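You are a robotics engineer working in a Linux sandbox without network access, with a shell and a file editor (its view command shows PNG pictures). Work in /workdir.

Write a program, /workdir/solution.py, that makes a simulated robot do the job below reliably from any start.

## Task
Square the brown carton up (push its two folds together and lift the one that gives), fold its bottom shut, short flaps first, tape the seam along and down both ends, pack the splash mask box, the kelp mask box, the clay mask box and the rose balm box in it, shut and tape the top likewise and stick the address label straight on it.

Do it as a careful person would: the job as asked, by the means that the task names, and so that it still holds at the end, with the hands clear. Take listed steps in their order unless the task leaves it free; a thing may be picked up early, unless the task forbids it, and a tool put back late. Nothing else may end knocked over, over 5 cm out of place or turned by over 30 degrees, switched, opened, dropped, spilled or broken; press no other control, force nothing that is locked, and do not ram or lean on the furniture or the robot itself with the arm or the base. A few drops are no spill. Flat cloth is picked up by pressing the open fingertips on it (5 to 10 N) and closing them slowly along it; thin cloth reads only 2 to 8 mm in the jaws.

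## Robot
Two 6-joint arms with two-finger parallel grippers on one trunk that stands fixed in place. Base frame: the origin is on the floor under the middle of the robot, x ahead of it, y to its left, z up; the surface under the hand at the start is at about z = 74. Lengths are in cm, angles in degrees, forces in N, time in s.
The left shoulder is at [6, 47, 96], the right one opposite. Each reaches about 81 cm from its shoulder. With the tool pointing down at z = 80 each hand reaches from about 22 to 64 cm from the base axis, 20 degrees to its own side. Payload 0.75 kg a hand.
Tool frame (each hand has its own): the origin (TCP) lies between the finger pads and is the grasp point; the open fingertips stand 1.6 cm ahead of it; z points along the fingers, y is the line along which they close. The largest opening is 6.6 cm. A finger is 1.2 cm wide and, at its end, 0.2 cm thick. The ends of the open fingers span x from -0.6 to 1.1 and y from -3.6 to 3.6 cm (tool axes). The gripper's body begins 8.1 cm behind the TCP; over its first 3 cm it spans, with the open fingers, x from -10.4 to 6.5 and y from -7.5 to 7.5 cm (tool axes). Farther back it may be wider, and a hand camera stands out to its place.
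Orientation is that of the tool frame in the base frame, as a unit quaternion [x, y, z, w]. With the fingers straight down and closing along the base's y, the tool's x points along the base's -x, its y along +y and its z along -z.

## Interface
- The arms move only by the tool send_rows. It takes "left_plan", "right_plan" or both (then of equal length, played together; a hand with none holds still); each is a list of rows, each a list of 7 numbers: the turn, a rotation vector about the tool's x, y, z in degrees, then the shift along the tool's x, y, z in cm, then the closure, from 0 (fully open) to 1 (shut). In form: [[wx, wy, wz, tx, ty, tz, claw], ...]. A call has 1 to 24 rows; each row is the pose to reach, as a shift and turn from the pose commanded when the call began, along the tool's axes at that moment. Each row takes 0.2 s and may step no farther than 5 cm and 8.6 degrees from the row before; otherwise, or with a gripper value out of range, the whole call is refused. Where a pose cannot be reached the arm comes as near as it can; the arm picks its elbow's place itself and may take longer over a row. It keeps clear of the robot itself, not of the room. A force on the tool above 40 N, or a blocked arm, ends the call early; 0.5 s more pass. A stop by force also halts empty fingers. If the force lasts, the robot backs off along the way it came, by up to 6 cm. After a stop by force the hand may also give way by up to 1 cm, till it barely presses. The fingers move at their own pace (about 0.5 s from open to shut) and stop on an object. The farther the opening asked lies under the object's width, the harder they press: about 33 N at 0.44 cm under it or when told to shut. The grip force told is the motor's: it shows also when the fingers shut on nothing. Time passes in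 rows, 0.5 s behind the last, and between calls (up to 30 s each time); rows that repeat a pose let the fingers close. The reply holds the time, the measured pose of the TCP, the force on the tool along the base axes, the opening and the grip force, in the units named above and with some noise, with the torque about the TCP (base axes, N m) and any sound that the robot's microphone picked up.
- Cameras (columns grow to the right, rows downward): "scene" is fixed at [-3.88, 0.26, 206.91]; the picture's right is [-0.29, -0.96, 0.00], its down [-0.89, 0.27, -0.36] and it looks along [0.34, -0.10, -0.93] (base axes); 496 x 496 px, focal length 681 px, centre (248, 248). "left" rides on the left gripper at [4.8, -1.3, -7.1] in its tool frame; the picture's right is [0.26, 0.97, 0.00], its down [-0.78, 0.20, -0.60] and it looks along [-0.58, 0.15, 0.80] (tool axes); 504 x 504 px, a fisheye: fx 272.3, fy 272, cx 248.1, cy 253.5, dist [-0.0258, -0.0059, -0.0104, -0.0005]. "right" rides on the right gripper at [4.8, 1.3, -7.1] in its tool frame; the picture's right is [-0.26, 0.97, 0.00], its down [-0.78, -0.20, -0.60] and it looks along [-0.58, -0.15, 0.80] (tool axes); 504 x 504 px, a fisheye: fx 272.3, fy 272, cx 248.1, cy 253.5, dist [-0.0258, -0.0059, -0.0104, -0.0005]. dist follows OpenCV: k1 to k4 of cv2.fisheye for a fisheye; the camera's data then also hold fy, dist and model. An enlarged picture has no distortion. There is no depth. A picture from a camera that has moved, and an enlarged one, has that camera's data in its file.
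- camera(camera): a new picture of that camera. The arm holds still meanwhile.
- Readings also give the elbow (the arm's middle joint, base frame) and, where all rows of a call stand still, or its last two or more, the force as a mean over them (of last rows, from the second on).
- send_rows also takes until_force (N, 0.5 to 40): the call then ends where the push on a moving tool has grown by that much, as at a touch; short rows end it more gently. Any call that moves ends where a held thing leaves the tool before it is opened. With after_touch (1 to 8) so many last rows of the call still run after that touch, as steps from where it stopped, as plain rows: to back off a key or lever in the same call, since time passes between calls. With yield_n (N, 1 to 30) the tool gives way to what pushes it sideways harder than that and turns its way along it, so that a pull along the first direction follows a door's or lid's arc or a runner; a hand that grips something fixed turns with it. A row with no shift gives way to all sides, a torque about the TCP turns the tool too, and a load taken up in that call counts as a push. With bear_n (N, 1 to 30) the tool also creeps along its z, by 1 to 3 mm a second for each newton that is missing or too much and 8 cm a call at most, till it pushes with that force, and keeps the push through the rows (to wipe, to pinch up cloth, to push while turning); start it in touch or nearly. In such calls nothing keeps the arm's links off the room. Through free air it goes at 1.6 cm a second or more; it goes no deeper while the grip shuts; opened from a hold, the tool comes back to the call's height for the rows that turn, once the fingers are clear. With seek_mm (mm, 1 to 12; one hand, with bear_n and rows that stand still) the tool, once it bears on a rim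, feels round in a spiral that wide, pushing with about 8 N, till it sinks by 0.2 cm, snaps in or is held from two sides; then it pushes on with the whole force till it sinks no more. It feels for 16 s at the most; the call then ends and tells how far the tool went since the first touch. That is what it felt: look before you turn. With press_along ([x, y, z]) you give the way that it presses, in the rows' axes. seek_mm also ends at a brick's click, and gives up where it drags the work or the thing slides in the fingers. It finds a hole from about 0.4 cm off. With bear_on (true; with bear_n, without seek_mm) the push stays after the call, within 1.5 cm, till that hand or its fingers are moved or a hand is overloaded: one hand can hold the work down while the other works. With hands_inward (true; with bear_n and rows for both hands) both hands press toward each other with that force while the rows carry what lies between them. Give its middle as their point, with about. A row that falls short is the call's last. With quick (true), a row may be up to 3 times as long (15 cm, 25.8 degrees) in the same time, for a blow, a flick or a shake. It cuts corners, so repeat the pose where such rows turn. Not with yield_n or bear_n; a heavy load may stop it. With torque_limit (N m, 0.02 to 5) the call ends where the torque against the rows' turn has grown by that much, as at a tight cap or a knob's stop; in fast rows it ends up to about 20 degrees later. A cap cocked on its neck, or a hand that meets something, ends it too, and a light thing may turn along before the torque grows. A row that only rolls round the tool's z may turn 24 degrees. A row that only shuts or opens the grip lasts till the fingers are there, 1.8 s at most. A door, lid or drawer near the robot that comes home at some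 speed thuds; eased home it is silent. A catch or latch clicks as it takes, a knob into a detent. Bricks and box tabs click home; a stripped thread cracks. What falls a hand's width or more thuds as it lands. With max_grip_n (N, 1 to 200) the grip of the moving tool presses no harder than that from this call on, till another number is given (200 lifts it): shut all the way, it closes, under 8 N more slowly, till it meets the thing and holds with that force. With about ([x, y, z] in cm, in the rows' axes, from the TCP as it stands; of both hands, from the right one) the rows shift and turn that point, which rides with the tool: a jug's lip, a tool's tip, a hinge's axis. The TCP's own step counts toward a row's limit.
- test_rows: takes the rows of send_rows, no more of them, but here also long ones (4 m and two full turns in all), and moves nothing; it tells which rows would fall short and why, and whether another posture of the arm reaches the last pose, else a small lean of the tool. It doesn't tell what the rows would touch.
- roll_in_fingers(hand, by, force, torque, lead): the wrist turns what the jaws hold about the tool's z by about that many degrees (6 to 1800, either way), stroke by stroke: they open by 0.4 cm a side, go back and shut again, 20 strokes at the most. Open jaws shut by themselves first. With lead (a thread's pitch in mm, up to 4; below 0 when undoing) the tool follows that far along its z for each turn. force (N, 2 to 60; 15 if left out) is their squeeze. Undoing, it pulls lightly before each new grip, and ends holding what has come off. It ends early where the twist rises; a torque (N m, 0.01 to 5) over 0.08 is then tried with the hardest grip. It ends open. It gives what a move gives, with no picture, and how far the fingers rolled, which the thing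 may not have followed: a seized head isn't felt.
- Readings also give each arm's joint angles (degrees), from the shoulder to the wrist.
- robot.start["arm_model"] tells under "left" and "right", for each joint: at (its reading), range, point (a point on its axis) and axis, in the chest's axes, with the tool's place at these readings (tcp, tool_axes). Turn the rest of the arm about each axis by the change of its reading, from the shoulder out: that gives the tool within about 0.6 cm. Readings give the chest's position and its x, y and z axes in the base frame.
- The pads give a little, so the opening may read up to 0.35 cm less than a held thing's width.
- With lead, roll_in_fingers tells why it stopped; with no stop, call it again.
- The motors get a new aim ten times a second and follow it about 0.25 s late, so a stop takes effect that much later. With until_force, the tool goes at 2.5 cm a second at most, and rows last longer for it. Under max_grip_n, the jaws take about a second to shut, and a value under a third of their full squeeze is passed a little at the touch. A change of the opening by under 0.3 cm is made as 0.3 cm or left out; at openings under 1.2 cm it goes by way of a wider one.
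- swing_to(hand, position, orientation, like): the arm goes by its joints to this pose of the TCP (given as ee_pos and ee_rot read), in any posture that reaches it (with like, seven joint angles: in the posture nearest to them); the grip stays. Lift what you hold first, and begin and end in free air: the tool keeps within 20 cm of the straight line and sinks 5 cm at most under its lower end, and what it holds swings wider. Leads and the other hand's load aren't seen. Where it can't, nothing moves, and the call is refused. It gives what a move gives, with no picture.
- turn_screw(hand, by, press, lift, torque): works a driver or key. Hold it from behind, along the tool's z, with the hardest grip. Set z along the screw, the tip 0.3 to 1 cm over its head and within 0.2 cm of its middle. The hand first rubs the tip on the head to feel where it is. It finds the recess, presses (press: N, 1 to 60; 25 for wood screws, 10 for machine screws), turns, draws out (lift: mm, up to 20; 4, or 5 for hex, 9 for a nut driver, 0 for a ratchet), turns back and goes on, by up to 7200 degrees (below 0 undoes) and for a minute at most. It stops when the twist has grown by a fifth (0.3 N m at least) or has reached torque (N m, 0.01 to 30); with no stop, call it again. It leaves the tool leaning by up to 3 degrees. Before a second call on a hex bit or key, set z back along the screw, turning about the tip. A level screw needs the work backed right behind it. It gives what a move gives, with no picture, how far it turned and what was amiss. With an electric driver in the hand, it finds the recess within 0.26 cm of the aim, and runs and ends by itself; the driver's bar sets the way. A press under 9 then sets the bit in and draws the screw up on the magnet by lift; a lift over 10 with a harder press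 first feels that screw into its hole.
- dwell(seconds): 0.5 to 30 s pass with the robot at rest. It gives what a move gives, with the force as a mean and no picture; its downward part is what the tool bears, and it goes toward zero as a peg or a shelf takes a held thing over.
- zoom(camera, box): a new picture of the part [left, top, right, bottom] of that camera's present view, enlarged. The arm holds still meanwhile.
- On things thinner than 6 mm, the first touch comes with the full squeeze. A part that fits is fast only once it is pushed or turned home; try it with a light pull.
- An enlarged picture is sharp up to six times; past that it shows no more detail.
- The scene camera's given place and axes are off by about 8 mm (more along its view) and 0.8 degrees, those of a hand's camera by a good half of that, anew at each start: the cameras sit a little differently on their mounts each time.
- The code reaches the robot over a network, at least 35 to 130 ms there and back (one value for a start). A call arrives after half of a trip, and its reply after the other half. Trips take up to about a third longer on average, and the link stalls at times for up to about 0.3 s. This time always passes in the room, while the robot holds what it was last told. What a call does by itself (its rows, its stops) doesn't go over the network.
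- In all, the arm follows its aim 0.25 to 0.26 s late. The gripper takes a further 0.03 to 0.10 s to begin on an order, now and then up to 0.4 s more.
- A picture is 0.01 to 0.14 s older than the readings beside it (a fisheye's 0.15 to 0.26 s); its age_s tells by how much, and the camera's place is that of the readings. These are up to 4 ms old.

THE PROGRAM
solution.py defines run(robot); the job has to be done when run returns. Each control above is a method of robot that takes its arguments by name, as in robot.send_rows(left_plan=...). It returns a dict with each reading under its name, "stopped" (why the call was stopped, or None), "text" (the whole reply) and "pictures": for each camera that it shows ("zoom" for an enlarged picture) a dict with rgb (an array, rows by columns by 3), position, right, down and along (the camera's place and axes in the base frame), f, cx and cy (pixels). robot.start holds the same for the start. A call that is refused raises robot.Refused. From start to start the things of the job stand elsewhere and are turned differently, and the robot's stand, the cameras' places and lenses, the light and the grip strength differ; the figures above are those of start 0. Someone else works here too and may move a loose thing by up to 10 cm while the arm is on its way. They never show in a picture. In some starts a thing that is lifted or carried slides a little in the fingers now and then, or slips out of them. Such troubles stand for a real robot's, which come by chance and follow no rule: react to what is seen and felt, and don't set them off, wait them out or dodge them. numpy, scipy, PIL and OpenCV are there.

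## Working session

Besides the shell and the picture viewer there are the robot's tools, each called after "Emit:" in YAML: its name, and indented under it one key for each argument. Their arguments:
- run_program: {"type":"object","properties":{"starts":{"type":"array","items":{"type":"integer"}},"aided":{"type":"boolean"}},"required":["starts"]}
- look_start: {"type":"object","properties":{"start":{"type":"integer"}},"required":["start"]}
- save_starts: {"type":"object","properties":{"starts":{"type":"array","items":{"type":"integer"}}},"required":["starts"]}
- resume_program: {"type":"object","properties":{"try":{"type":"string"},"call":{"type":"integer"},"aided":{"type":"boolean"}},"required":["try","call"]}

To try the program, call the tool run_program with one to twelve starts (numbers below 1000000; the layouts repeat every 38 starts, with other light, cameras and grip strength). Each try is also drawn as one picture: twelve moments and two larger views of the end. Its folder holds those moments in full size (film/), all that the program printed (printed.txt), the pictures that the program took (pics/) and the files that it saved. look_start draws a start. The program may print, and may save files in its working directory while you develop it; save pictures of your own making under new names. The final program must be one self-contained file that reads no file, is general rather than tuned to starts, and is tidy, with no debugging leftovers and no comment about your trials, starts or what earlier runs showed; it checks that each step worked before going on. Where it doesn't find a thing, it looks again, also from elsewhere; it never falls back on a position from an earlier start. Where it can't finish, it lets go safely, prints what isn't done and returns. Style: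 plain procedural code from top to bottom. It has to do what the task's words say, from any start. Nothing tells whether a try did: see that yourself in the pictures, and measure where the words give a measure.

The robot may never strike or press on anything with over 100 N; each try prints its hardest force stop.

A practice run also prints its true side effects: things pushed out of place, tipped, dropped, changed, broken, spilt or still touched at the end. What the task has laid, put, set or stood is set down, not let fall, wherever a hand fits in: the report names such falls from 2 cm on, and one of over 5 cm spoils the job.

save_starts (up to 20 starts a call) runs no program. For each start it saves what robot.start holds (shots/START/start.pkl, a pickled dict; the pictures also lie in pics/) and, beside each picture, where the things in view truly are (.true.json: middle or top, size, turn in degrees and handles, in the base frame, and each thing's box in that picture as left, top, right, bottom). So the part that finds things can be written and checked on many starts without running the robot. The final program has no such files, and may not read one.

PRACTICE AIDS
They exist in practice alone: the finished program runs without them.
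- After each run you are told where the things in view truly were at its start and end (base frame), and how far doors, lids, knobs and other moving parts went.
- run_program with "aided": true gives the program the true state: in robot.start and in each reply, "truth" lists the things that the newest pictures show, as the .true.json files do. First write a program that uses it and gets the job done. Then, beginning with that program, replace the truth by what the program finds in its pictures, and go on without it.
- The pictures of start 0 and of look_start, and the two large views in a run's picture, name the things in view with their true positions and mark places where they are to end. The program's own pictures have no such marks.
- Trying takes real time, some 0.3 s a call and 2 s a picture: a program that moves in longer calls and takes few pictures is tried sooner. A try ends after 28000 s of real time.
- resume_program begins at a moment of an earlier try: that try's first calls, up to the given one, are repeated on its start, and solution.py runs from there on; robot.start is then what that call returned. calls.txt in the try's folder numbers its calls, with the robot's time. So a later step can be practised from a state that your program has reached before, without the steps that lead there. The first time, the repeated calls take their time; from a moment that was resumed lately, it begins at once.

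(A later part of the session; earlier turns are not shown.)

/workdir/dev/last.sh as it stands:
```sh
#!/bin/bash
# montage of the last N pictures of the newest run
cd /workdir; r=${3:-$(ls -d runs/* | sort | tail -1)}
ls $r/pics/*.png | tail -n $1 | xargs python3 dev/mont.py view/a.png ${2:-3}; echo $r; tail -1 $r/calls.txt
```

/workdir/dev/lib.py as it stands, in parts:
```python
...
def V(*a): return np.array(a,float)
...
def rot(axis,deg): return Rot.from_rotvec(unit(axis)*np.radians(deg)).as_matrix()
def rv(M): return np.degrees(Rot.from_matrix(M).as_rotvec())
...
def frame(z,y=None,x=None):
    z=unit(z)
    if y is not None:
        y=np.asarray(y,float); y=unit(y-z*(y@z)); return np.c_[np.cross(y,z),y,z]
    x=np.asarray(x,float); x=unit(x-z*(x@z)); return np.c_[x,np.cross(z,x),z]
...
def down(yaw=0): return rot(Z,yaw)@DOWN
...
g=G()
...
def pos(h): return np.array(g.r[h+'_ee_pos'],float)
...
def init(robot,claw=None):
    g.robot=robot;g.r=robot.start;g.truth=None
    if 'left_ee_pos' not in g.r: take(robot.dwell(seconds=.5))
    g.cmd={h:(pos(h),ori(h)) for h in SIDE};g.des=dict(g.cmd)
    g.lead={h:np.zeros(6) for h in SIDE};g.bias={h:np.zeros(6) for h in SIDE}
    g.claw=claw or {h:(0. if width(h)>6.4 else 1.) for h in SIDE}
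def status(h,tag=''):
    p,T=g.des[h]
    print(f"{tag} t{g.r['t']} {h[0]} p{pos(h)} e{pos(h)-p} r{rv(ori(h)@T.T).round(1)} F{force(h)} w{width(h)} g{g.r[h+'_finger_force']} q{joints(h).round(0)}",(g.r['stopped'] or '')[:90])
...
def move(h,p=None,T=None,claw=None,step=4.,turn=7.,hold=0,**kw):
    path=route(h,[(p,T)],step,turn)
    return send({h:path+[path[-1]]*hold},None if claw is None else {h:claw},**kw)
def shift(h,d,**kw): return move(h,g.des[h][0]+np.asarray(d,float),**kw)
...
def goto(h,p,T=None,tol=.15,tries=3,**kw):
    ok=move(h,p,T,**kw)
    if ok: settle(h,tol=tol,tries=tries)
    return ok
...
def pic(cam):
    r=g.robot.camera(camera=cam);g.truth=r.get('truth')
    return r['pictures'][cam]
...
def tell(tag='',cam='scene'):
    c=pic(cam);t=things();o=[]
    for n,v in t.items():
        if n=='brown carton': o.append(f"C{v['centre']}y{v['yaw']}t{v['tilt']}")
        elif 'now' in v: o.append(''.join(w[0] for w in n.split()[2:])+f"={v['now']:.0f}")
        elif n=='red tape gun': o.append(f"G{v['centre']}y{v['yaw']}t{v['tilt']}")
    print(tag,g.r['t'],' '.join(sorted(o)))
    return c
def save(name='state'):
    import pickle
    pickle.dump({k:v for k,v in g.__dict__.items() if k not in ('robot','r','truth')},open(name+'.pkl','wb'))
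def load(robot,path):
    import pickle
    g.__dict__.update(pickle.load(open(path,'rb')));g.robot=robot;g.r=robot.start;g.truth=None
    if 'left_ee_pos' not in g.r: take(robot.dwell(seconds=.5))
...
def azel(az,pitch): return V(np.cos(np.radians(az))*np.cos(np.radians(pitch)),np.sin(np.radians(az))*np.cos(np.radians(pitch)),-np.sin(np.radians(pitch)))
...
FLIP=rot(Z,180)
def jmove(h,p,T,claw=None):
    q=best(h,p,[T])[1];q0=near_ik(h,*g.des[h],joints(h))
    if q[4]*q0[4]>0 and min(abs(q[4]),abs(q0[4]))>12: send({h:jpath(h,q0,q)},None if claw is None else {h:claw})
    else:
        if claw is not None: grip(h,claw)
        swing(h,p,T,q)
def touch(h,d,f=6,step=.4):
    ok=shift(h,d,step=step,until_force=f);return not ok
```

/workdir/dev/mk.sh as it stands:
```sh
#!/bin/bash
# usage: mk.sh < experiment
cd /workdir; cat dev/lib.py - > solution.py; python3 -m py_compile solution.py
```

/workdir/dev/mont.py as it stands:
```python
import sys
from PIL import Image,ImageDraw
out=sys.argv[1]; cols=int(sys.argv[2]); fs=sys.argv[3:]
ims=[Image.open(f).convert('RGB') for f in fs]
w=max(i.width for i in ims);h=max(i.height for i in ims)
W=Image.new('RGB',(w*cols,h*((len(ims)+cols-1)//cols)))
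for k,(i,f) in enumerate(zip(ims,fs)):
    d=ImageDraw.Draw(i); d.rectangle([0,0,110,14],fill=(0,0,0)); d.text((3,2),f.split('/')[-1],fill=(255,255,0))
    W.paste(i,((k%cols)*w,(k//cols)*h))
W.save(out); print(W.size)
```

Emit:
run_program:
  starts: [17]
  aided: true

```text
start 17: the program ran to its end; ended at 32 s after 31 calls; force stops 0; side effects: none; picture: runs/019_start17/film.png
truly, at the start (base frame, cm): brown carton middle [41.2, -8.3, 74.2], turned -90.0 degrees; splash mask box middle [35.7, 9.8, 76.3], turned 0.0 degrees; brown carton inside top [36.2, -8.3, 81.8], turned -90.0 degrees; kelp mask box middle [58.6, 9.8, 75.8], turned -82.0 degrees; clay mask box middle [42.7, 16.5, 76.3], turned -96.0 degrees; rose balm box middle [41.0, 25.3, 75.6], turned -36.0 degrees; address label middle [52.7, 22.8, 81.5], turned -90.0 degrees; brown carton back wall middle [41.2, -23.2, 75.1], turned to 178.0 degrees (shut 90.0, open 0.0); brown carton back bottom flap middle [31.8, -23.2, 75.1], turned to 0.0 degrees (shut 90.0, open 0.0); brown carton front bottom flap middle [31.8, -8.3, 74.2], turned to 0.0 degrees (shut 90.0, open 0.0); brown carton back top flap middle [50.6, -23.2, 75.1], turned to 0.0 degrees (shut 90.0, open 0.0); brown carton left wall middle [41.2, -4.7, 74.8], turned to 2.0 degrees (shut 90.0, open 0.0); brown carton left bottom flap middle [32.2, -4.7, 74.8], turned to 0.0 degrees (shut 90.0, open 0.0); brown carton front top flap middle [50.6, -8.3, 74.2], turned to 0.0 degrees (shut 90.0, open 0.0); brown carton left top flap middle [50.2, -4.7, 74.8], turned to 0.0 degrees (shut 90.0, open 0.0); label feeder middle [55.3, 22.7, 77.7], turned -90.0 degrees
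truly, at the end (base frame, cm): splash mask box middle [35.7, 9.8, 76.3], turned 0.0 degrees; brown carton inside top [36.2, -8.3, 81.8], turned -90.0 degrees; kelp mask box middle [58.6, 9.8, 75.8], turned -82.0 degrees; clay mask box middle [42.7, 16.5, 76.3], turned -96.0 degrees; rose balm box middle [41.0, 25.3, 75.6], turned -36.0 degrees; address label middle [52.7, 22.8, 81.5], turned -90.0 degrees; brown carton front bottom flap middle [31.8, -8.3, 74.2], turned to 0.0 degrees (shut 90.0, open 0.0); brown carton left bottom flap middle [32.2, -4.7, 74.8], turned to 0.0 degrees (shut 90.0, open 0.0); brown carton right wall middle [41.2, -26.8, 74.4], turned to 2.0 degrees (shut 90.0, open 0.0); brown carton right bottom flap middle [32.2, -26.8, 74.4], turned to -0.0 degrees (shut 90.0, open 0.0); brown carton left wall middle [41.2, -4.7, 74.8], turned to 2.0 degrees (shut 90.0, open 0.0); brown carton back wall middle [41.2, -23.2, 75.1], turned to 178.0 degrees (shut 90.0, open 0.0); brown carton back bottom flap middle [31.8, -23.2, 75.1], turned to 0.0 degrees (shut 90.0, open 0.0); red tape gun middle [43.6, -49.4, 76.9], turned 10.0 degrees; brown carton back top flap middle [50.6, -23.2, 75.1], turned to 0.0 degrees (shut 90.0, open 0.0); brown carton left top flap middle [50.2, -4.7, 74.8], turned to 0.0 degrees (shut 90.0, open 0.0)
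truly, parts that move: brown carton back wall turns from 90 (shut) to 0 (open) degrees: 178 at the start, 178 to 178 on the way, 178 at the end; brown carton back bottom flap turns from 90 (shut) to 0 (open) degrees: 0 at the start, 0 to 0 on the way, 0 at the end; brown carton front bottom flap turns from 90 (shut) to 0 (open) degrees: 0 at the start, 0 to 0 on the way, 0 at the end; brown carton back top flap turns from 90 (shut) to 0 (open) degrees: 0 at the start, 0 to 0 on the way, 0 at the end; brown carton left wall turns from 90 (shut) to 0 (open) degrees: 2 at the start, 2 to 2 on the way, 2 at the end; brown carton left bottom flap turns from 90 (shut) to 0 (open) degrees: 0 at the start, 0 to 0 on the way, 0 at the end; brown carton front top flap turns from 90 (shut) to 0 (open) degrees: 0 at the start, 0 to 0 on the way, 0 at the end; brown carton left top flap turns from 90 (shut) to 0 (open) degrees: 0 at the start, 0 to 0 on the way, 0 at the end
[ 79.91  30.18 103.27 -89.67  26.81  22.88]
 t4.6 l p[ 26.44 -10.1   87.06] e[-0.02  0.21 -0.68] r[ 1.  -0.4 -0.2] F[0.1 1.2 0.5] w6.59 g0.1 q[ 79.  36.  89. -72.  28.   2.] 
 t7.8 l p[ 26.42 -10.19  83.98] e[-0.04  0.12  4.74] r[ 1.1 -0.6 -0.3] F[-0.1 -0.6  1. ] w6.59 g0.1 q[ 79.  40.  89. -80.  27.  10.] 
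touch t8.6 l p[ 26.44 -10.19  83.94] e[-0.02  0.12  7.7 ] r[ 1.  -0.6 -0.3] F[ 0.2 -0.7  1.7] w6.59 g0.0 q[ 79.  40.  89. -80.  27.  11.] 
table tip z 80.19690400185542
 t15.0 l p[25.27 -8.77 85.3 ] e[-1.19  1.54  0.56] r[ 5.8  3.  -2.5] F[-0.4  0.4  0.3] w6.59 g0.1 q[ 78.  35.  91. -62.  26.  -9.] 
 15.0 C[41.2, -8.3, 74.2]y-90.0t0 G[43.6, -49.4, 76.9]y10.0t0 bbf=0 btf=0 bw=178 fbf=0 ftf=0 lbf=0 ltf=0 lw=2
 t19.6 l p[29.03 -9.59 83.08] e[-1.13  0.72 -1.61] r[ 5.3  2.7 -2.7] F[-0.6  2.2  0.9] w6.59 g0.0 q[ 74.  40.  86. -64.  22. -10.] 
 19.6 G[43.6, -49.4, 76.9]y10.0t0 bbf=0 btf=0 bw=178 fbf=0 ftf=0 lbf=0 ltf=0 lw=2
pin t21.3 l p[28.66 -9.55 81.19] e[-1.5   0.76 -1.5 ] r[ 4.9  3.5 -3. ] F[-0.4 -0.4  0.7] w6.59 g0.0 q[ 74.  42.  87. -69.  20.  -4.] 
rel -2.75
pin t22.3 l p[28.55 -9.54 80.64] e[-1.61  0.77 -1.45] r[ 4.9  3.9 -3.1] F[0.2 0.7 0.7] w6.59 g0.1 q[ 74.  43.  87. -70.  20.  -3.] 
 22.3 G[43.6, -49.4, 76.9]y10.0t0 bbf=0 btf=0 bw=178 fbf=0 ftf=0 lbf=0 ltf=0 lw=2
 t27.1 r p[ 37.11 -36.62  77.5 ] e[0.11 0.06 0.05] r[-0.  -0.2  0.1] F[ 1.6 -0.9 -2.5] w0.0 g19.8 q[  4.  21. 129.  45.  36. -36.] 
 t29.5 r p[ 36.87 -36.37  75.31] e[0. 0. 0.] r[ 0.1 -0.   0.6] F[ 0.1 -1.   3.6] w0.0 g19.3 q[  4.  25. 129.  49.  34. -40.] stopped in row 8 (right hand): the force on the tool changed by as much as was asked; the
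```

```bash
cd /workdir; cat runs/019_start17/calls.txt | cut -c1-330 | head -12; ls runs/019_start17 runs/019_start17/film
```

```text
1 4.6 s send_rows
2 5.5 s send_rows
3 6.3 s send_rows
4 7.0 s send_rows
5 7.8 s send_rows
6 8.6 s send_rows
7 12.5 s send_rows
8 13.3 s send_rows
9 14.2 s send_rows
10 15.0 s send_rows
11 15.1 s camera
12 15.1 s camera
runs/019_start17:
calls.txt
film
film.png
pics
printed.txt
solution.py
state.pkl

runs/019_start17/film:
00_0s.png
01_6s.png
02_6s.png
03_13s.png
04_15s.png
05_15s.png
06_20s.png
07_20s.png
08_22s.png
09_29s.png
10_29s.png
11_32s.png
```

View /workdir/runs/019_start17/film.png

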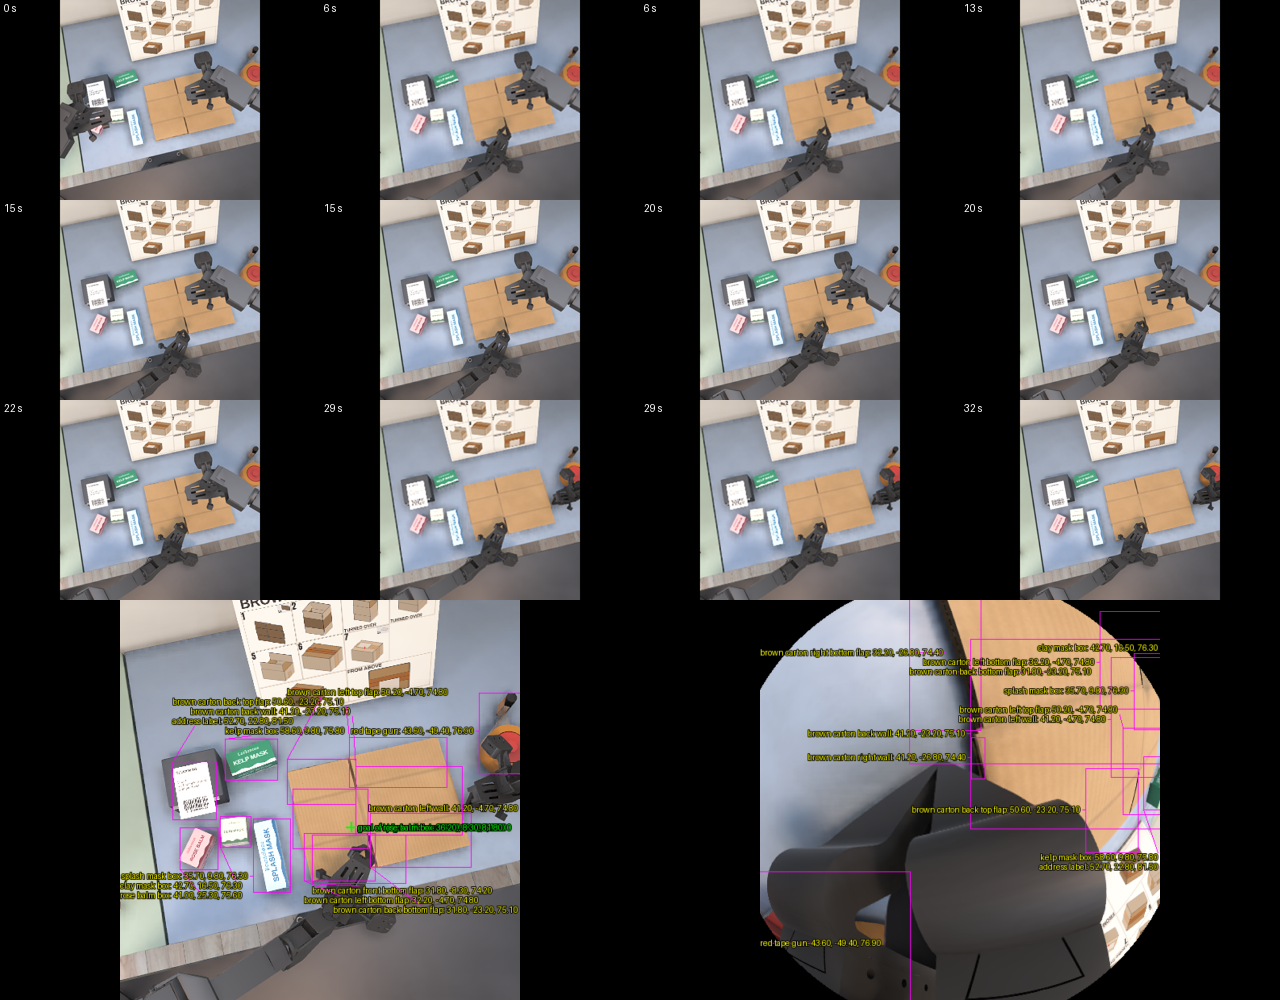

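```bash
cd /workdir; cat >> dev/lib.py <<'E'
def test(h,poses):
    p0,T0=g.cmd[h]
    return g.robot.test_rows(**{h+'_plan':[[*map(float,rv(T0.T@T)),*map(float,T0.T@(p-p0)),0.] for p,T in poses]})
E
dev/mk.sh <<'E'
def run(robot):
    init(robot)
    T=down(0)
    for y in (0,10,20,30):
        for x in (10,14,18):
            r=test('left',[(V(x,y,105),T)]+[(V(x,y,z),T) for z in (100,95,90,85,80,76)])
            print(x,y,r['text'][:700])
    print(r.keys())
E
```

```text
(no output)
```

Emit:
run_program:
  starts: [17]
  aided: true

```text
start 17: the program ran to its end; ended at 1 s after 12 calls; force stops 0; side effects: none; picture: runs/020_start17/film.png
truly, at the start (base frame, cm): brown carton middle [41.2, -8.3, 74.2], turned -90.0 degrees; splash mask box middle [35.7, 9.8, 76.3], turned 0.0 degrees; brown carton inside top [36.2, -8.3, 81.8], turned -90.0 degrees; kelp mask box middle [58.6, 9.8, 75.8], turned -82.0 degrees; clay mask box middle [42.7, 16.5, 76.3], turned -96.0 degrees; rose balm box middle [41.0, 25.3, 75.6], turned -36.0 degrees; address label middle [52.7, 22.8, 81.5], turned -90.0 degrees; brown carton back wall middle [41.2, -23.2, 75.1], turned to 178.0 degrees (shut 90.0, open 0.0); brown carton back bottom flap middle [31.8, -23.2, 75.1], turned to 0.0 degrees (shut 90.0, open 0.0); brown carton front bottom flap middle [31.8, -8.3, 74.2], turned to 0.0 degrees (shut 90.0, open 0.0); brown carton back top flap middle [50.6, -23.2, 75.1], turned to 0.0 degrees (shut 90.0, open 0.0); brown carton left wall middle [41.2, -4.7, 74.8], turned to 2.0 degrees (shut 90.0, open 0.0); brown carton left bottom flap middle [32.2, -4.7, 74.8], turned to 0.0 degrees (shut 90.0, open 0.0); brown carton front top flap middle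 [50.6, -8.3, 74.2], turned to 0.0 degrees (shut 90.0, open 0.0); brown carton left top flap middle [50.2, -4.7, 74.8], turned to 0.0 degrees (shut 90.0, open 0.0); label feeder middle [55.3, 22.7, 77.7], turned -90.0 degrees
truly, at the end (base frame, cm): brown carton middle [41.2, -8.3, 74.2], turned -90.0 degrees; splash mask box middle [35.7, 9.8, 76.3], turned 0.0 degrees; brown carton inside top [36.2, -8.3, 81.8], turned -90.0 degrees; kelp mask box middle [58.6, 9.8, 75.8], turned -82.0 degrees; clay mask box middle [42.7, 16.5, 76.3], turned -96.0 degrees; rose balm box middle [41.0, 25.3, 75.6], turned -36.0 degrees; address label middle [52.7, 22.8, 81.5], turned -90.0 degrees; brown carton back wall middle [41.2, -23.2, 75.1], turned to 178.0 degrees (shut 90.0, open 0.0); brown carton back bottom flap middle [31.8, -23.2, 75.1], turned to 0.0 degrees (shut 90.0, open 0.0); brown carton front bottom flap middle [31.8, -8.3, 74.2], turned to 0.0 degrees (shut 90.0, open 0.0); brown carton back top flap middle [50.6, -23.2, 75.1], turned to 0.0 degrees (shut 90.0, open 0.0); brown carton left wall middle [41.2, -4.7, 74.8], turned to 2.0 degrees (shut 90.0, open 0.0); brown carton left bottom flap middle [32.2, -4.7, 74.8], turned to 0.0 degrees (shut 90.0, open 0.0); brown carton front top flap middle [50.6, -8.3, 74.2], turned to 0.0 degrees (shut 90.0, open 0.0); brown carton left top flap middle [50.2, -4.7, 74.8], turned to 0.0 degrees (shut 90.0, open 0.0); label feeder middle [55.3, 22.7, 77.7], turned -90.0 degrees
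truly, parts that move: brown carton back wall turns from 90 (shut) to 0 (open) degrees: 178 at the start, 178 to 178 on the way, 178 at the end; brown carton back bottom flap turns from 90 (shut) to 0 (open) degrees: 0 at the start, 0 to 0 on the way, 0 at the end; brown carton front bottom flap turns from 90 (shut) to 0 (open) degrees: 0 at the start, 0 to 0 on the way, 0 at the end; brown carton back top flap turns from 90 (shut) to 0 (open) degrees: 0 at the start, 0 to 0 on the way, 0 at the end; brown carton left wall turns from 90 (shut) to 0 (open) degrees: 2 at the start, 2 to 2 on the way, 2 at the end; brown carton left bottom flap turns from 90 (shut) to 0 (open) degrees: 0 at the start, 0 to 0 on the way, 0 at the end; brown carton front top flap turns from 90 (shut) to 0 (open) degrees: 0 at the start, 0 to 0 on the way, 0 at the end; brown carton left top flap turns from 90 (shut) to 0 (open) degrees: 0 at the start, 0 to 0 on the way, 0 at the end
10 0 left hand would fall short: row 6, 7 (row 6: the arm would meet the robot's body; short by 4.8 cm and 0.0 degrees; no clear posture reaches the last pose from here)
14 0 left hand would fall short: row 6, 7 (row 6: the arm would meet the robot's body; short by 4.7 cm and 0.0 degrees; no clear posture reaches the last pose from here)
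18 0 left hand would fall short: row 6, 7 (row 6: the arm would meet the robot's body; short by 4.8 cm and 0.0 degrees; no clear posture reaches the last pose from here)
10 10 left hand would fall short: row 6, 7 (row 6: the arm would meet the robot's body; short by 5.0 cm and 0.0 degrees; no clear posture reaches the last pose from here)
14 10 left hand would fall short: row 6, 7 (row 6: the arm would meet the robot's body; short by 4.9 cm and 0.0 degrees; no clear posture reaches the last pose from here)
18 10 left hand would fall short: row 6, 7 (row 6: the arm would meet the robot's body; short by 4.8 cm and 0.0 degrees; no clear posture reaches the last pose from here)
10 20 left hand would fall short: row 6, 7 (row 6: the arm would meet the robot's body; short by 5.1 cm and 0.0 degrees; no clear posture reaches the last pose from here)
14 20 left hand would fall short: row 6, 7 (row 6: the arm would meet the robot's body; short by 5.1 cm and 0.0 degrees; no clear posture reaches the last pose from here)
18 20 left hand would fall short: row 6, 7 (row 6: the arm would meet the robot's body; short by 5.1 cm and 0.0 degrees; no clear posture reaches the last pose from here)
10 30 left hand would fall short: row 6, 7 (row 6: the arm would meet the robot's body; short by 5.3 cm and 0.0 degrees; no clear posture reaches the last pose from here)
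14 30 left hand would fall short: row 5, 6, 7 (row 5: the arm would meet the robot's body; short by 0.3 cm and 0.0 degrees; no clear posture reaches the last pose from here)
18 30 left hand would fall short: row 6, 7 (row 6: the arm would meet the robot's body; short by 5.1 cm and 0.0 degrees; no clear posture reaches the last pose from here)
dict_keys(['stopped', 'text', 'left hand would fall short', 'truth', 'pictures'])
```

```bash
cd /workdir; dev/mk.sh <<'E'
import re
def short(r):
    m=re.search(r'\(row \d+: ([^;]*); short by ([\d.]+) cm',r['text'])
    return (float(m.group(2)),m.group(1)[-18:]) if m else (0,'')
def run(robot):
    init(robot)
    for nm,T in (('d0',down(0)),('d90',down(90)),('d180',down(-170))):
      for z in (84,80,76,72):
        o=[]
        for y in (0,15,30,45,60):
            s,w=short(test('left',[(V(32,y,100),T),(V(32,y,z),T),(V(12,y,z),T)]));o.append(f"{12+s:.1f}{w[-4:]}")
        print(nm,z,o)
    # horizontal tool pointing -y, along the platform edge
    for nm,T in (('mount up',frame(-Y,x=-Z)),('mount fwd',frame(-Y,x=-X))):
      for z in (90,85,80):
        s,w=short(test('left',[(V(36,-10,104),frame(azel(-90,45),x=-T[:,0]*0+T[:,0])),(V(36,-10,z),T),(V(12,-10,z),T)]));print(nm,z,12+s,w)
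E
```

```text
(no output)
```

Emit:
run_program:
  starts: [17]
  aided: true

```text
start 17: the program ran to its end; ended at 3 s after 66 calls; force stops 0; side effects: none; picture: runs/021_start17/film.png
truly, at the start (base frame, cm): brown carton middle [41.2, -8.3, 74.2], turned -90.0 degrees; splash mask box middle [35.7, 9.8, 76.3], turned 0.0 degrees; brown carton inside top [36.2, -8.3, 81.8], turned -90.0 degrees; kelp mask box middle [58.6, 9.8, 75.8], turned -82.0 degrees; clay mask box middle [42.7, 16.5, 76.3], turned -96.0 degrees; rose balm box middle [41.0, 25.3, 75.6], turned -36.0 degrees; address label middle [52.7, 22.8, 81.5], turned -90.0 degrees; brown carton back wall middle [41.2, -23.2, 75.1], turned to 178.0 degrees (shut 90.0, open 0.0); brown carton back bottom flap middle [31.8, -23.2, 75.1], turned to 0.0 degrees (shut 90.0, open 0.0); brown carton front bottom flap middle [31.8, -8.3, 74.2], turned to 0.0 degrees (shut 90.0, open 0.0); brown carton back top flap middle [50.6, -23.2, 75.1], turned to 0.0 degrees (shut 90.0, open 0.0); brown carton left wall middle [41.2, -4.7, 74.8], turned to 2.0 degrees (shut 90.0, open 0.0); brown carton left bottom flap middle [32.2, -4.7, 74.8], turned to 0.0 degrees (shut 90.0, open 0.0); brown carton front top flap middle [50.6, -8.3, 74.2], turned to 0.0 degrees (shut 90.0, open 0.0); brown carton left top flap middle [50.2, -4.7, 74.8], turned to 0.0 degrees (shut 90.0, open 0.0); label feeder middle [55.3, 22.7, 77.7], turned -90.0 degrees
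truly, at the end (base frame, cm): brown carton middle [41.2, -8.3, 74.2], turned -90.0 degrees; splash mask box middle [35.7, 9.8, 76.3], turned 0.0 degrees; brown carton inside top [36.2, -8.3, 81.8], turned -90.0 degrees; kelp mask box middle [58.6, 9.8, 75.8], turned -82.0 degrees; clay mask box middle [42.7, 16.5, 76.3], turned -96.0 degrees; rose balm box middle [41.0, 25.3, 75.6], turned -36.0 degrees; address label middle [52.7, 22.8, 81.5], turned -90.0 degrees; brown carton back wall middle [41.2, -23.2, 75.1], turned to 178.0 degrees (shut 90.0, open 0.0); brown carton back bottom flap middle [31.8, -23.2, 75.1], turned to 0.0 degrees (shut 90.0, open 0.0); brown carton front bottom flap middle [31.8, -8.3, 74.2], turned to 0.0 degrees (shut 90.0, open 0.0); brown carton back top flap middle [50.6, -23.2, 75.1], turned to 0.0 degrees (shut 90.0, open 0.0); brown carton left wall middle [41.2, -4.7, 74.8], turned to 2.0 degrees (shut 90.0, open 0.0); brown carton left bottom flap middle [32.2, -4.7, 74.8], turned to 0.0 degrees (shut 90.0, open 0.0); brown carton front top flap middle [50.6, -8.3, 74.2], turned to 0.0 degrees (shut 90.0, open 0.0); brown carton left top flap middle [50.2, -4.7, 74.8], turned to 0.0 degrees (shut 90.0, open 0.0); label feeder middle [55.3, 22.7, 77.7], turned -90.0 degrees
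truly, parts that move: brown carton back wall turns from 90 (shut) to 0 (open) degrees: 178 at the start, 178 to 178 on the way, 178 at the end; brown carton back bottom flap turns from 90 (shut) to 0 (open) degrees: 0 at the start, 0 to 0 on the way, 0 at the end; brown carton front bottom flap turns from 90 (shut) to 0 (open) degrees: 0 at the start, 0 to 0 on the way, 0 at the end; brown carton back top flap turns from 90 (shut) to 0 (open) degrees: 0 at the start, 0 to 0 on the way, 0 at the end; brown carton left wall turns from 90 (shut) to 0 (open) degrees: 2 at the start, 2 to 2 on the way, 2 at the end; brown carton left bottom flap turns from 90 (shut) to 0 (open) degrees: 0 at the start, 0 to 0 on the way, 0 at the end; brown carton front top flap turns from 90 (shut) to 0 (open) degrees: 0 at the start, 0 to 0 on the way, 0 at the end; brown carton left top flap turns from 90 (shut) to 0 (open) degrees: 0 at the start, 0 to 0 on the way, 0 at the end
d0 84 ['18.5body', '18.5body', '18.5body', '19.7body', '18.3body']
d0 80 ['19.2body', '19.3body', '19.3body', '22.7body', '19.0body']
d0 76 ['20.0body', '23.0body', '23.2body', '23.3body', '22.9body']
d0 72 ['23.8body', '23.9body', '24.1body', '23.8body', '23.6body']
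d90 84 ['20.9body', '20.9body', '21.0body', '21.8body', '21.2body']
d90 80 ['22.5body', '22.7body', '23.0body', '23.9body', '23.1body']
d90 76 ['23.5body', '23.5body', '23.5body', '24.2body', '24.6body']
d90 72 ['25.1body', '25.1body', '25.1body', '25.0body', '25.0body']
d180 84 ['18.5body', '18.5body', '18.4body', '22.5body', '15.6der)']
d180 80 ['20.2body', '20.3body', '20.5body', '25.9body', '15.6der)']
d180 76 ['21.3body', '21.3body', '21.3body', '27.8body', '15.6der)']
d180 72 ['28.4body', '28.5body', '28.5body', '28.7body', '15.6der)']
mount up 90 12 
mount up 85 23.4 t the robot's body
mount up 80 24.9 t the robot's body
mount fwd 90 18.2 t the robot's body
mount fwd 85 19.8 t the robot's body
mount fwd 80 23.8 t the robot's body
```

```bash
cd /workdir; python3 - <<'E'
import json,glob
for s in range(38):
    T={}
    for f in glob.glob(f'shots/{s}/pics/000_*.true.json'):
        for t in json.load(open(f))['things']: T[t['name']]=t
    o=[f'{s:2d}']
    for n,k in (('brown carton','C'),('red tape gun','G'),('label feeder','F'),('splash mask box','s'),('kelp mask box','k'),('clay mask box','c'),('rose balm box','r')):
        t=T.get(n); o.append(f"{k}({t['centre'][0]:.0f},{t['centre'][1]:.0f},{t['yaw']:.0f})" if t else k+'?')
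    print(' '.join(f'{a:15s}' if i else a for i,a in enumerate(o)))
E
```

```text
 0 C(37,-20,-78)   G?              F(56,14,-104)   s(35,-3,-2)     k(61,-10,71)    c(35,9,40)      r(31,23,79)    
 1 C(47,-12,-111)  G?              F?              s(34,21,95)     k(55,8,1)       c(43,31,88)     r(53,18,-179)  
 2 C(41,-8,-90)    G?              F(55,23,-90)    s(36,10,0)      k(54,9,-61)     c(44,32,-104)   r(31,25,108)   
 3 C(41,-12,-101)  G?              F(51,27,-90)    s(34,9,11)      k(63,6,107)     c(35,29,-79)    r(32,19,73)    
 4 C(46,-23,-90)   G?              F(60,8,-90)     s(35,-6,-160)   k(63,-6,-36)    c(49,18,155)    r(38,5,-17)    
 5 C(46,-20,-88)   G?              F(57,16,-88)    s(38,4,-17)     k(54,4,-171)    c(42,19,178)    r(29,16,43)    
 6 C?              G?              F?              s(37,-7,5)      k(57,-5,-158)   c(46,11,-65)    r(32,5,-165)   
 7 C(45,-8,-78)    G?              F(62,26,-72)    s(46,17,-41)    k(66,14,175)    c(46,32,-174)   r(32,26,-23)   
 8 C(48,-16,-70)   G?              F(65,16,-98)    s(41,2,-3)      k(59,3,167)     c(43,12,-59)    r(33,13,109)   
 9 C(45,-33,-79)   G?              F(57,7,-96)     s(37,-12,-5)    k(58,-8,170)    c(43,3,-45)     r(33,10,-100)  
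10 C(52,-25,-72)   G?              F(59,12,-80)    s(40,-7,6)      k(60,-4,-63)    c(46,3,173)     r(44,12,-98)   
11 C(41,-9,-103)   G?              F(53,23,-80)    s(36,10,0)      k(51,10,-16)    c(32,19,63)     r(38,28,7)     
12 C?              G?              F?              s(43,3,-2)      k(60,5,178)     c(57,22,19)     r(48,13,165)   
13 C(41,-7,-69)    G?              F(60,32,-79)    s(46,12,5)      k(62,18,-155)   c(45,27,112)    r(36,22,-65)   
14 C(45,-6,-74)    G?              F(52,29,-99)    s(33,19,80)     k(64,16,-100)   c(48,15,52)     r(35,34,129)   
15 C(40,-10,-53)   G?              F(56,26,-85)    s(40,16,-112)   k(62,8,92)      c(38,29,-22)    r(30,18,-94)   
16 C(40,-21,-94)   G(46,-57,17)    F(58,16,-80)    s(38,-1,2)      k(59,-10,-84)   c(37,7,164)     r(42,18,-97)   
17 C(41,-8,-90)    G?              F(55,23,-90)    s(36,10,0)      k(59,10,-82)    c(43,16,-96)    r(41,25,-36)   
18 C(40,-18,-100)  G?              F(60,14,-79)    s(45,-1,-10)    k(60,-3,-114)   c(46,10,40)     r(30,14,-66)   
19 C(35,-9,-66)    G?              F(51,25,-96)    s(34,9,12)      k(63,16,-105)   c(31,18,22)     r(34,29,-23)   
20 C(54,-20,-81)   G?              F?              s(35,6,108)     k(52,8,-4)      c(46,19,-11)    r(33,22,-93)   
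21 C?              G?              F(65,13,-90)    s(52,-1,157)    k(53,17,62)     c(40,19,176)    r(38,8,62)     
22 C?              G?              F(60,13,-90)    s(41,-0,0)      k(58,-0,0)      c(44,9,-63)     r(34,19,-24)   
23 C(45,-10,-74)   G?              F?              s(38,11,171)    k(58,9,-11)     c(48,22,-22)    r(36,26,24)    
24 C(46,-3,-90)    G?              F(60,28,-90)    s(48,17,78)     k(65,14,129)    c(47,33,-170)   r(32,23,86)    
25 C(45,-14,-83)   G?              F?              s(42,2,2)       k(61,8,177)     c(43,18,-38)    r(34,17,9)     
26 C(40,-14,-88)   G?              F(58,19,-93)    s(39,5,-27)     k(59,4,-127)    c(31,18,-63)    r(41,21,76)    
27 C?              G?              F(66,23,-93)    s(39,10,-11)    k(64,9,-75)     c(46,30,-1)     r(53,16,-172)  
28 C(44,-16,-103)  G?              F(56,20,-91)    s(39,26,170)    k(57,6,-168)    c(41,14,165)    r(41,3,-127)   
29 C?              G?              F?              s(37,-10,-17)   k(69,-22,58)    c(38,0,113)     r(51,6,125)    
30 C(35,-17,-91)   G?              F(58,13,-102)   s(34,3,146)     k(61,-6,21)     c(49,1,-8)      r(38,16,167)   
31 C(42,-10,-85)   G?              F(55,26,-81)    s(37,8,172)     k(55,10,-154)   c(34,17,6)      r(31,27,119)   
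32 C(42,-12,-76)   G?              F(57,25,-68)    s(42,14,-87)    k(54,9,7)       c(42,28,89)     r(31,18,-123)  
33 C(44,-7,-86)    G?              F(60,31,-95)    s(50,16,-161)   k(64,13,-83)    c(42,32,180)    r(33,34,-70)   
34 C?              G?              F(54,15,-93)    s(35,-2,11)     k(50,-0,28)     c(37,10,12)     r(37,19,-151)  
35 C(43,-21,-85)   G?              F?              s(38,4,163)     k(56,-3,-8)     c(45,18,-7)     r(34,17,132)   
36 C?              G?              F(60,8,-90)     s(38,-7,166)    k(45,17,-108)   c(46,2,40)      r(34,16,-60)   
37 C(52,-25,-76)   G?              F(60,9,-101)    s(44,-4,-16)    k(60,-7,-3)     c(44,9,-50)     r(46,18,-4)    
```

View /workdir/view/top0.png

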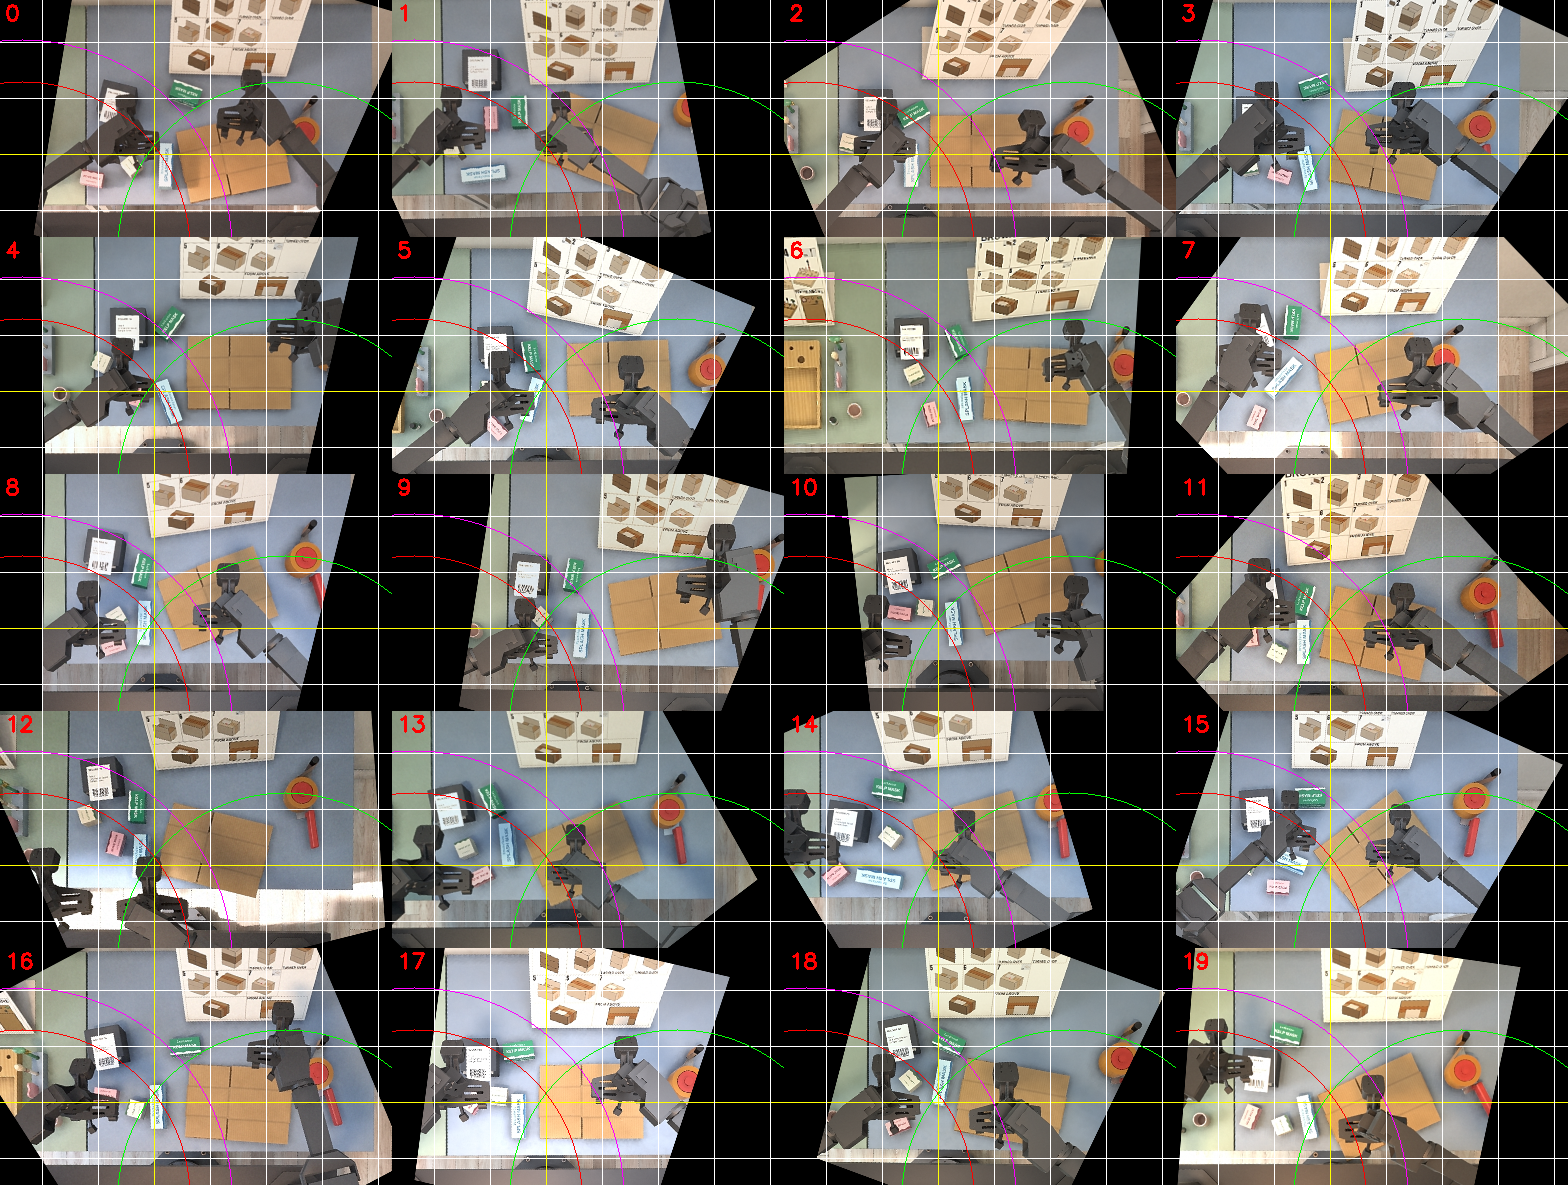

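```bash
cd /workdir; cat >> dev/lib.py <<'E'
def carton0(s):
    import json,glob
    for f in glob.glob(f'/workdir/shots/{s}/pics/000_*.true.json'):
        for t in json.load(open(f))['things']:
            if t['name']=='brown carton': return V(*t['centre'][:2],74),t['yaw']
def cframe(c,yaw):
    u=azel(yaw,0);v=np.cross(Z,u)
    return lambda a,b,h=0:c+a*u+b*v+h*Z
E
dev/mk.sh <<'E'
def run(robot):
    init(robot)
    c,yaw=carton0(24);P=cframe(c,yaw);print(c,yaw)
    z=azel(-45,38);T=frame(z,y=-Z)
    if T[0,0]>0: T=T@FLIP
    TL=T;s=np.sign(-TL[2,1]);off=TL@V(.25,3.5*s,1.6)
    p=P(1.2,-15.2)
    jmove('left',p-off+V(0,0,10),TL);status('left')
    goto('left',p-off+V(0,0,1.5));status('left')
    touch('left',V(0,0,-3));status('left','touch');z0=pos('left')[2];print('table tip z',z0+off[2])
    goto('left',V(*(p-off)[:2],z0+.8),step=.5,tol=.08);status('left');tell();pic('left')
    goto('left',V(*(P(1.2,-11.5)-off)[:2],z0+.75),step=.5,tol=.1);status('left');tell();pic('left')
    touch('left',V(0,0,-2),7);status('left','pin');print('rel',pos('left')[2]-z0)
    shift('left',V(0,0,-.6),step=.3);status('left','pin');tell();pic('left')
    # right
    TR=rot(X,25)@down(0)
    tip=lambda p:np.asarray(p)-TR[:,2]*1.6
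    move('right',tip(P(28,-4,16)),TR,claw=1);goto('right',tip(P(27.7,-4,2)));status('right')
    touch('right',V(0,0,-3));status('right');zr=pos('right')[2]
    goto('right',V(*tip(P(27.7,-4))[:2],zr+.3),step=.4);pic('right')
    save()
E
```

```text
(no output)
```

Emit:
run_program:
  starts: [24]
  aided: true

```text
start 24: the program ran to its end; ended at 29 s after 28 calls; force stops 0; side effects: order carton front bottom is still touched; order carton left bottom is still touched; picture: runs/022_start24/film.png
truly, at the start (base frame, cm): brown carton middle [46.2, -3.3, 74.2], turned -90.0 degrees; splash mask box middle [47.6, 17.2, 76.3], turned 78.0 degrees; brown carton inside top [41.2, -3.3, 81.8], turned -90.0 degrees; kelp mask box middle [65.0, 14.0, 75.8], turned 129.0 degrees; clay mask box middle [46.6, 33.3, 76.3], turned -170.0 degrees; rose balm box middle [32.3, 23.3, 75.6], turned 86.0 degrees; address label middle [57.7, 27.8, 81.5], turned -90.0 degrees; brown carton front bottom flap middle [36.8, -3.3, 74.2], turned to 0.0 degrees (shut 90.0, open 0.0); brown carton back bottom flap middle [36.8, -18.2, 75.1], turned to 0.0 degrees (shut 90.0, open 0.0); brown carton left bottom flap middle [37.2, 0.3, 74.8], turned to 0.0 degrees (shut 90.0, open 0.0); brown carton back wall middle [46.2, -18.2, 75.1], turned to 178.0 degrees (shut 90.0, open 0.0); brown carton left wall middle [46.2, 0.3, 74.8], turned to 2.0 degrees (shut 90.0, open 0.0); label feeder middle [60.3, 27.7, 77.7], turned -90.0 degrees; small pink bowl middle [38.2, 51.7, 75.8], turned -90.0 degrees; brown carton front top flap middle [55.6, -3.3, 74.2], turned to 0.0 degrees (shut 90.0, open 0.0); brown carton left top flap middle [55.2, 0.3, 74.8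], turned to 0.0 degrees (shut 90.0, open 0.0)
truly, at the end (base frame, cm): brown carton middle [47.5, -3.7, 74.2], turned -91.0 degrees; splash mask box middle [47.6, 17.2, 76.3], turned 78.0 degrees; brown carton inside top [42.6, -3.6, 81.9], turned -91.0 degrees; kelp mask box middle [65.0, 14.0, 75.8], turned 129.0 degrees; clay mask box middle [46.6, 33.3, 76.3], turned -170.0 degrees; rose balm box middle [32.3, 23.3, 75.6], turned 86.0 degrees; address label middle [57.7, 27.8, 81.5], turned -90.0 degrees; brown carton front bottom flap middle [38.1, -3.5, 74.2], turned to -0.0 degrees (shut 90.0, open 0.0); brown carton left bottom flap middle [38.6, 0.0, 74.9], turned to -0.5 degrees (shut 90.0, open 0.0); brown carton right wall middle [47.1, -22.3, 74.4], turned to 2.0 degrees (shut 90.0, open 0.0); brown carton right bottom flap middle [38.1, -22.0, 74.4], turned to -0.0 degrees (shut 90.0, open 0.0); brown carton back bottom flap middle [37.8, -18.5, 75.1], turned to 0.0 degrees (shut 90.0, open 0.0); brown carton back wall middle [47.2, -18.7, 75.1], turned to 178.0 degrees (shut 90.0, open 0.0); brown carton left wall middle [47.6, -0.2, 74.8], turned to 2.0 degrees (shut 90.0, open 0.0); red tape gun middle [48.6, -44.4, 76.9], turned 10.0 degrees; brown carton back top flap middle [56.6, -18.9, 75.1], turned to 0.0 degrees (shut 90.0, open 0.0)
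truly, parts that move: brown carton front bottom flap turns from 90 (shut) to 0 (open) degrees: 0 at the start, -0.1 to 0 on the way, -0 at the end; brown carton back bottom flap turns from 90 (shut) to 0 (open) degrees: 0 at the start, 0 to 0 on the way, 0 at the end; brown carton left bottom flap turns from 90 (shut) to 0 (open) degrees: 0 at the start, -0.5 to 0 on the way, -0.5 at the end; brown carton back wall turns from 90 (shut) to 0 (open) degrees: 178 at the start, 178 to 178 on the way, 178 at the end; brown carton left wall turns from 90 (shut) to 0 (open) degrees: 2 at the start, 2 to 2 on the way, 2 at the end; brown carton front top flap turns from 90 (shut) to 0 (open) degrees: 0 at the start, 0 to 0 on the way, 0 at the end; brown carton left top flap turns from 90 (shut) to 0 (open) degrees: 0 at the start, 0 to 0 on the way, 0 at the end; brown carton back top flap turns from 90 (shut) to 0 (open) degrees: 0 at the start, 0 to 0 on the way, 0 at the end
[46.2 -3.3 74. ] -90.0
 t3.0 l p[31.87 -4.65 86.17] e[ 0.06  0.31 -1.57] r[1.2 1.  0.2] F[ 0.5 -1.7 -1.9] w6.59 g0.0 q[ 70.  32.  99.  94. -19.  12.] 
 t6.8 l p[31.81 -4.92 79.18] e[ 0.    0.04 -0.06] r[-0.2  0.1  0.1] F[ 0.8 -3.4 -2.2] w6.59 g0.0 q[ 70.  41.  99.  65. -22.  43.] 
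touch t9.2 l p[31.71 -5.25 77.86] e[0. 0. 0.] r[-0.7 -0.3  0.1] F[ 1.1 -1.1  1.6] w6.52 g0.0 q[ 70.  44.  98.  60. -23.  48.] stopped in row 7 (left hand): the force on the tool changed by as much as was asked; the c
table tip z 74.11690400185542
 t12.9 l p[31.76 -4.9  78.67] e[-0.05  0.06  0.01] r[0.1 0.  0.3] F[-0.6  3.2  1.7] w6.59 g0.1 q[ 70.  42.  99.  64. -22.  44.] 
 12.9 C[46.2, -3.3, 74.2]y-90.0t0 G[48.6, -44.4, 76.9]y10.0t0 bbf=0 btf=0 bw=178 fbf=0 ftf=0 lbf=0 ltf=0 lw=2
 t16.2 l p[35.56 -4.94 78.55] e[ 0.05  0.02 -0.06] r[ 0.1 -0.   0.2] F[ 0.5 -0.2 -0.4] w6.59 g0.0 q[ 66.  44.  95.  62. -19.  43.] 
 16.2 C[47.5, -3.6, 74.4]y-92.0t1 bbf=0 btf=0 bw=178 fbf=0 ftf=0 lbf=-0 ltf=0 lw=2 rbf=-0
pin t18.7 l p[35.76 -5.37 78.2 ] e[0. 0. 0.] r[-1.  -0.7 -0.2] F[-0.1  0.1  2.4] w6.55 g0.0 q[ 66.  45.  94.  56. -20.  48.] stopped in row 5 (left hand): the force on the tool changed by as much as was asked; the c
rel 0.3400000000000034
pin t19.7 l p[35.78 -5.83 78.2 ] e[ 0.02 -0.46  0.6 ] r[-1.4 -0.8 -0.4] F[-0.6  2.7  3.9] w6.55 g0.1 q[ 66.  46.  93.  57. -19.  47.] 
 19.7 C[47.5, -3.7, 74.2]y-91.0t0 bbf=0 btf=0 bw=178 fbf=-0 ftf=0 lbf=-0 ltf=0 lw=2 rbf=-0
 t25.9 r p[ 42.49 -31.64  77.62] e[0.29 0.04 0.17] r[ 0.1 -0.7 -0.1] F[-1.6  0.   0.3] w0.0 g23.2 q[ 11.  28. 116.  42.  38. -23.] 
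 t28.3 r p[ 42.41 -31.6   75.25] e[0. 0. 0.] r[ 0.4 -0.3 -0.1] F[-1.   0.7  4.8] w0.0 g23.1 q[ 11.  31. 116.  45.  36. -27.] stopped in row 8 (right hand): the force on the tool changed by as much as was asked; the
```

```bash
cd /workdir; dev/last.sh 7 4
```

```text
(2016, 1008)
runs/022_start24
28 29.2 s camera
```

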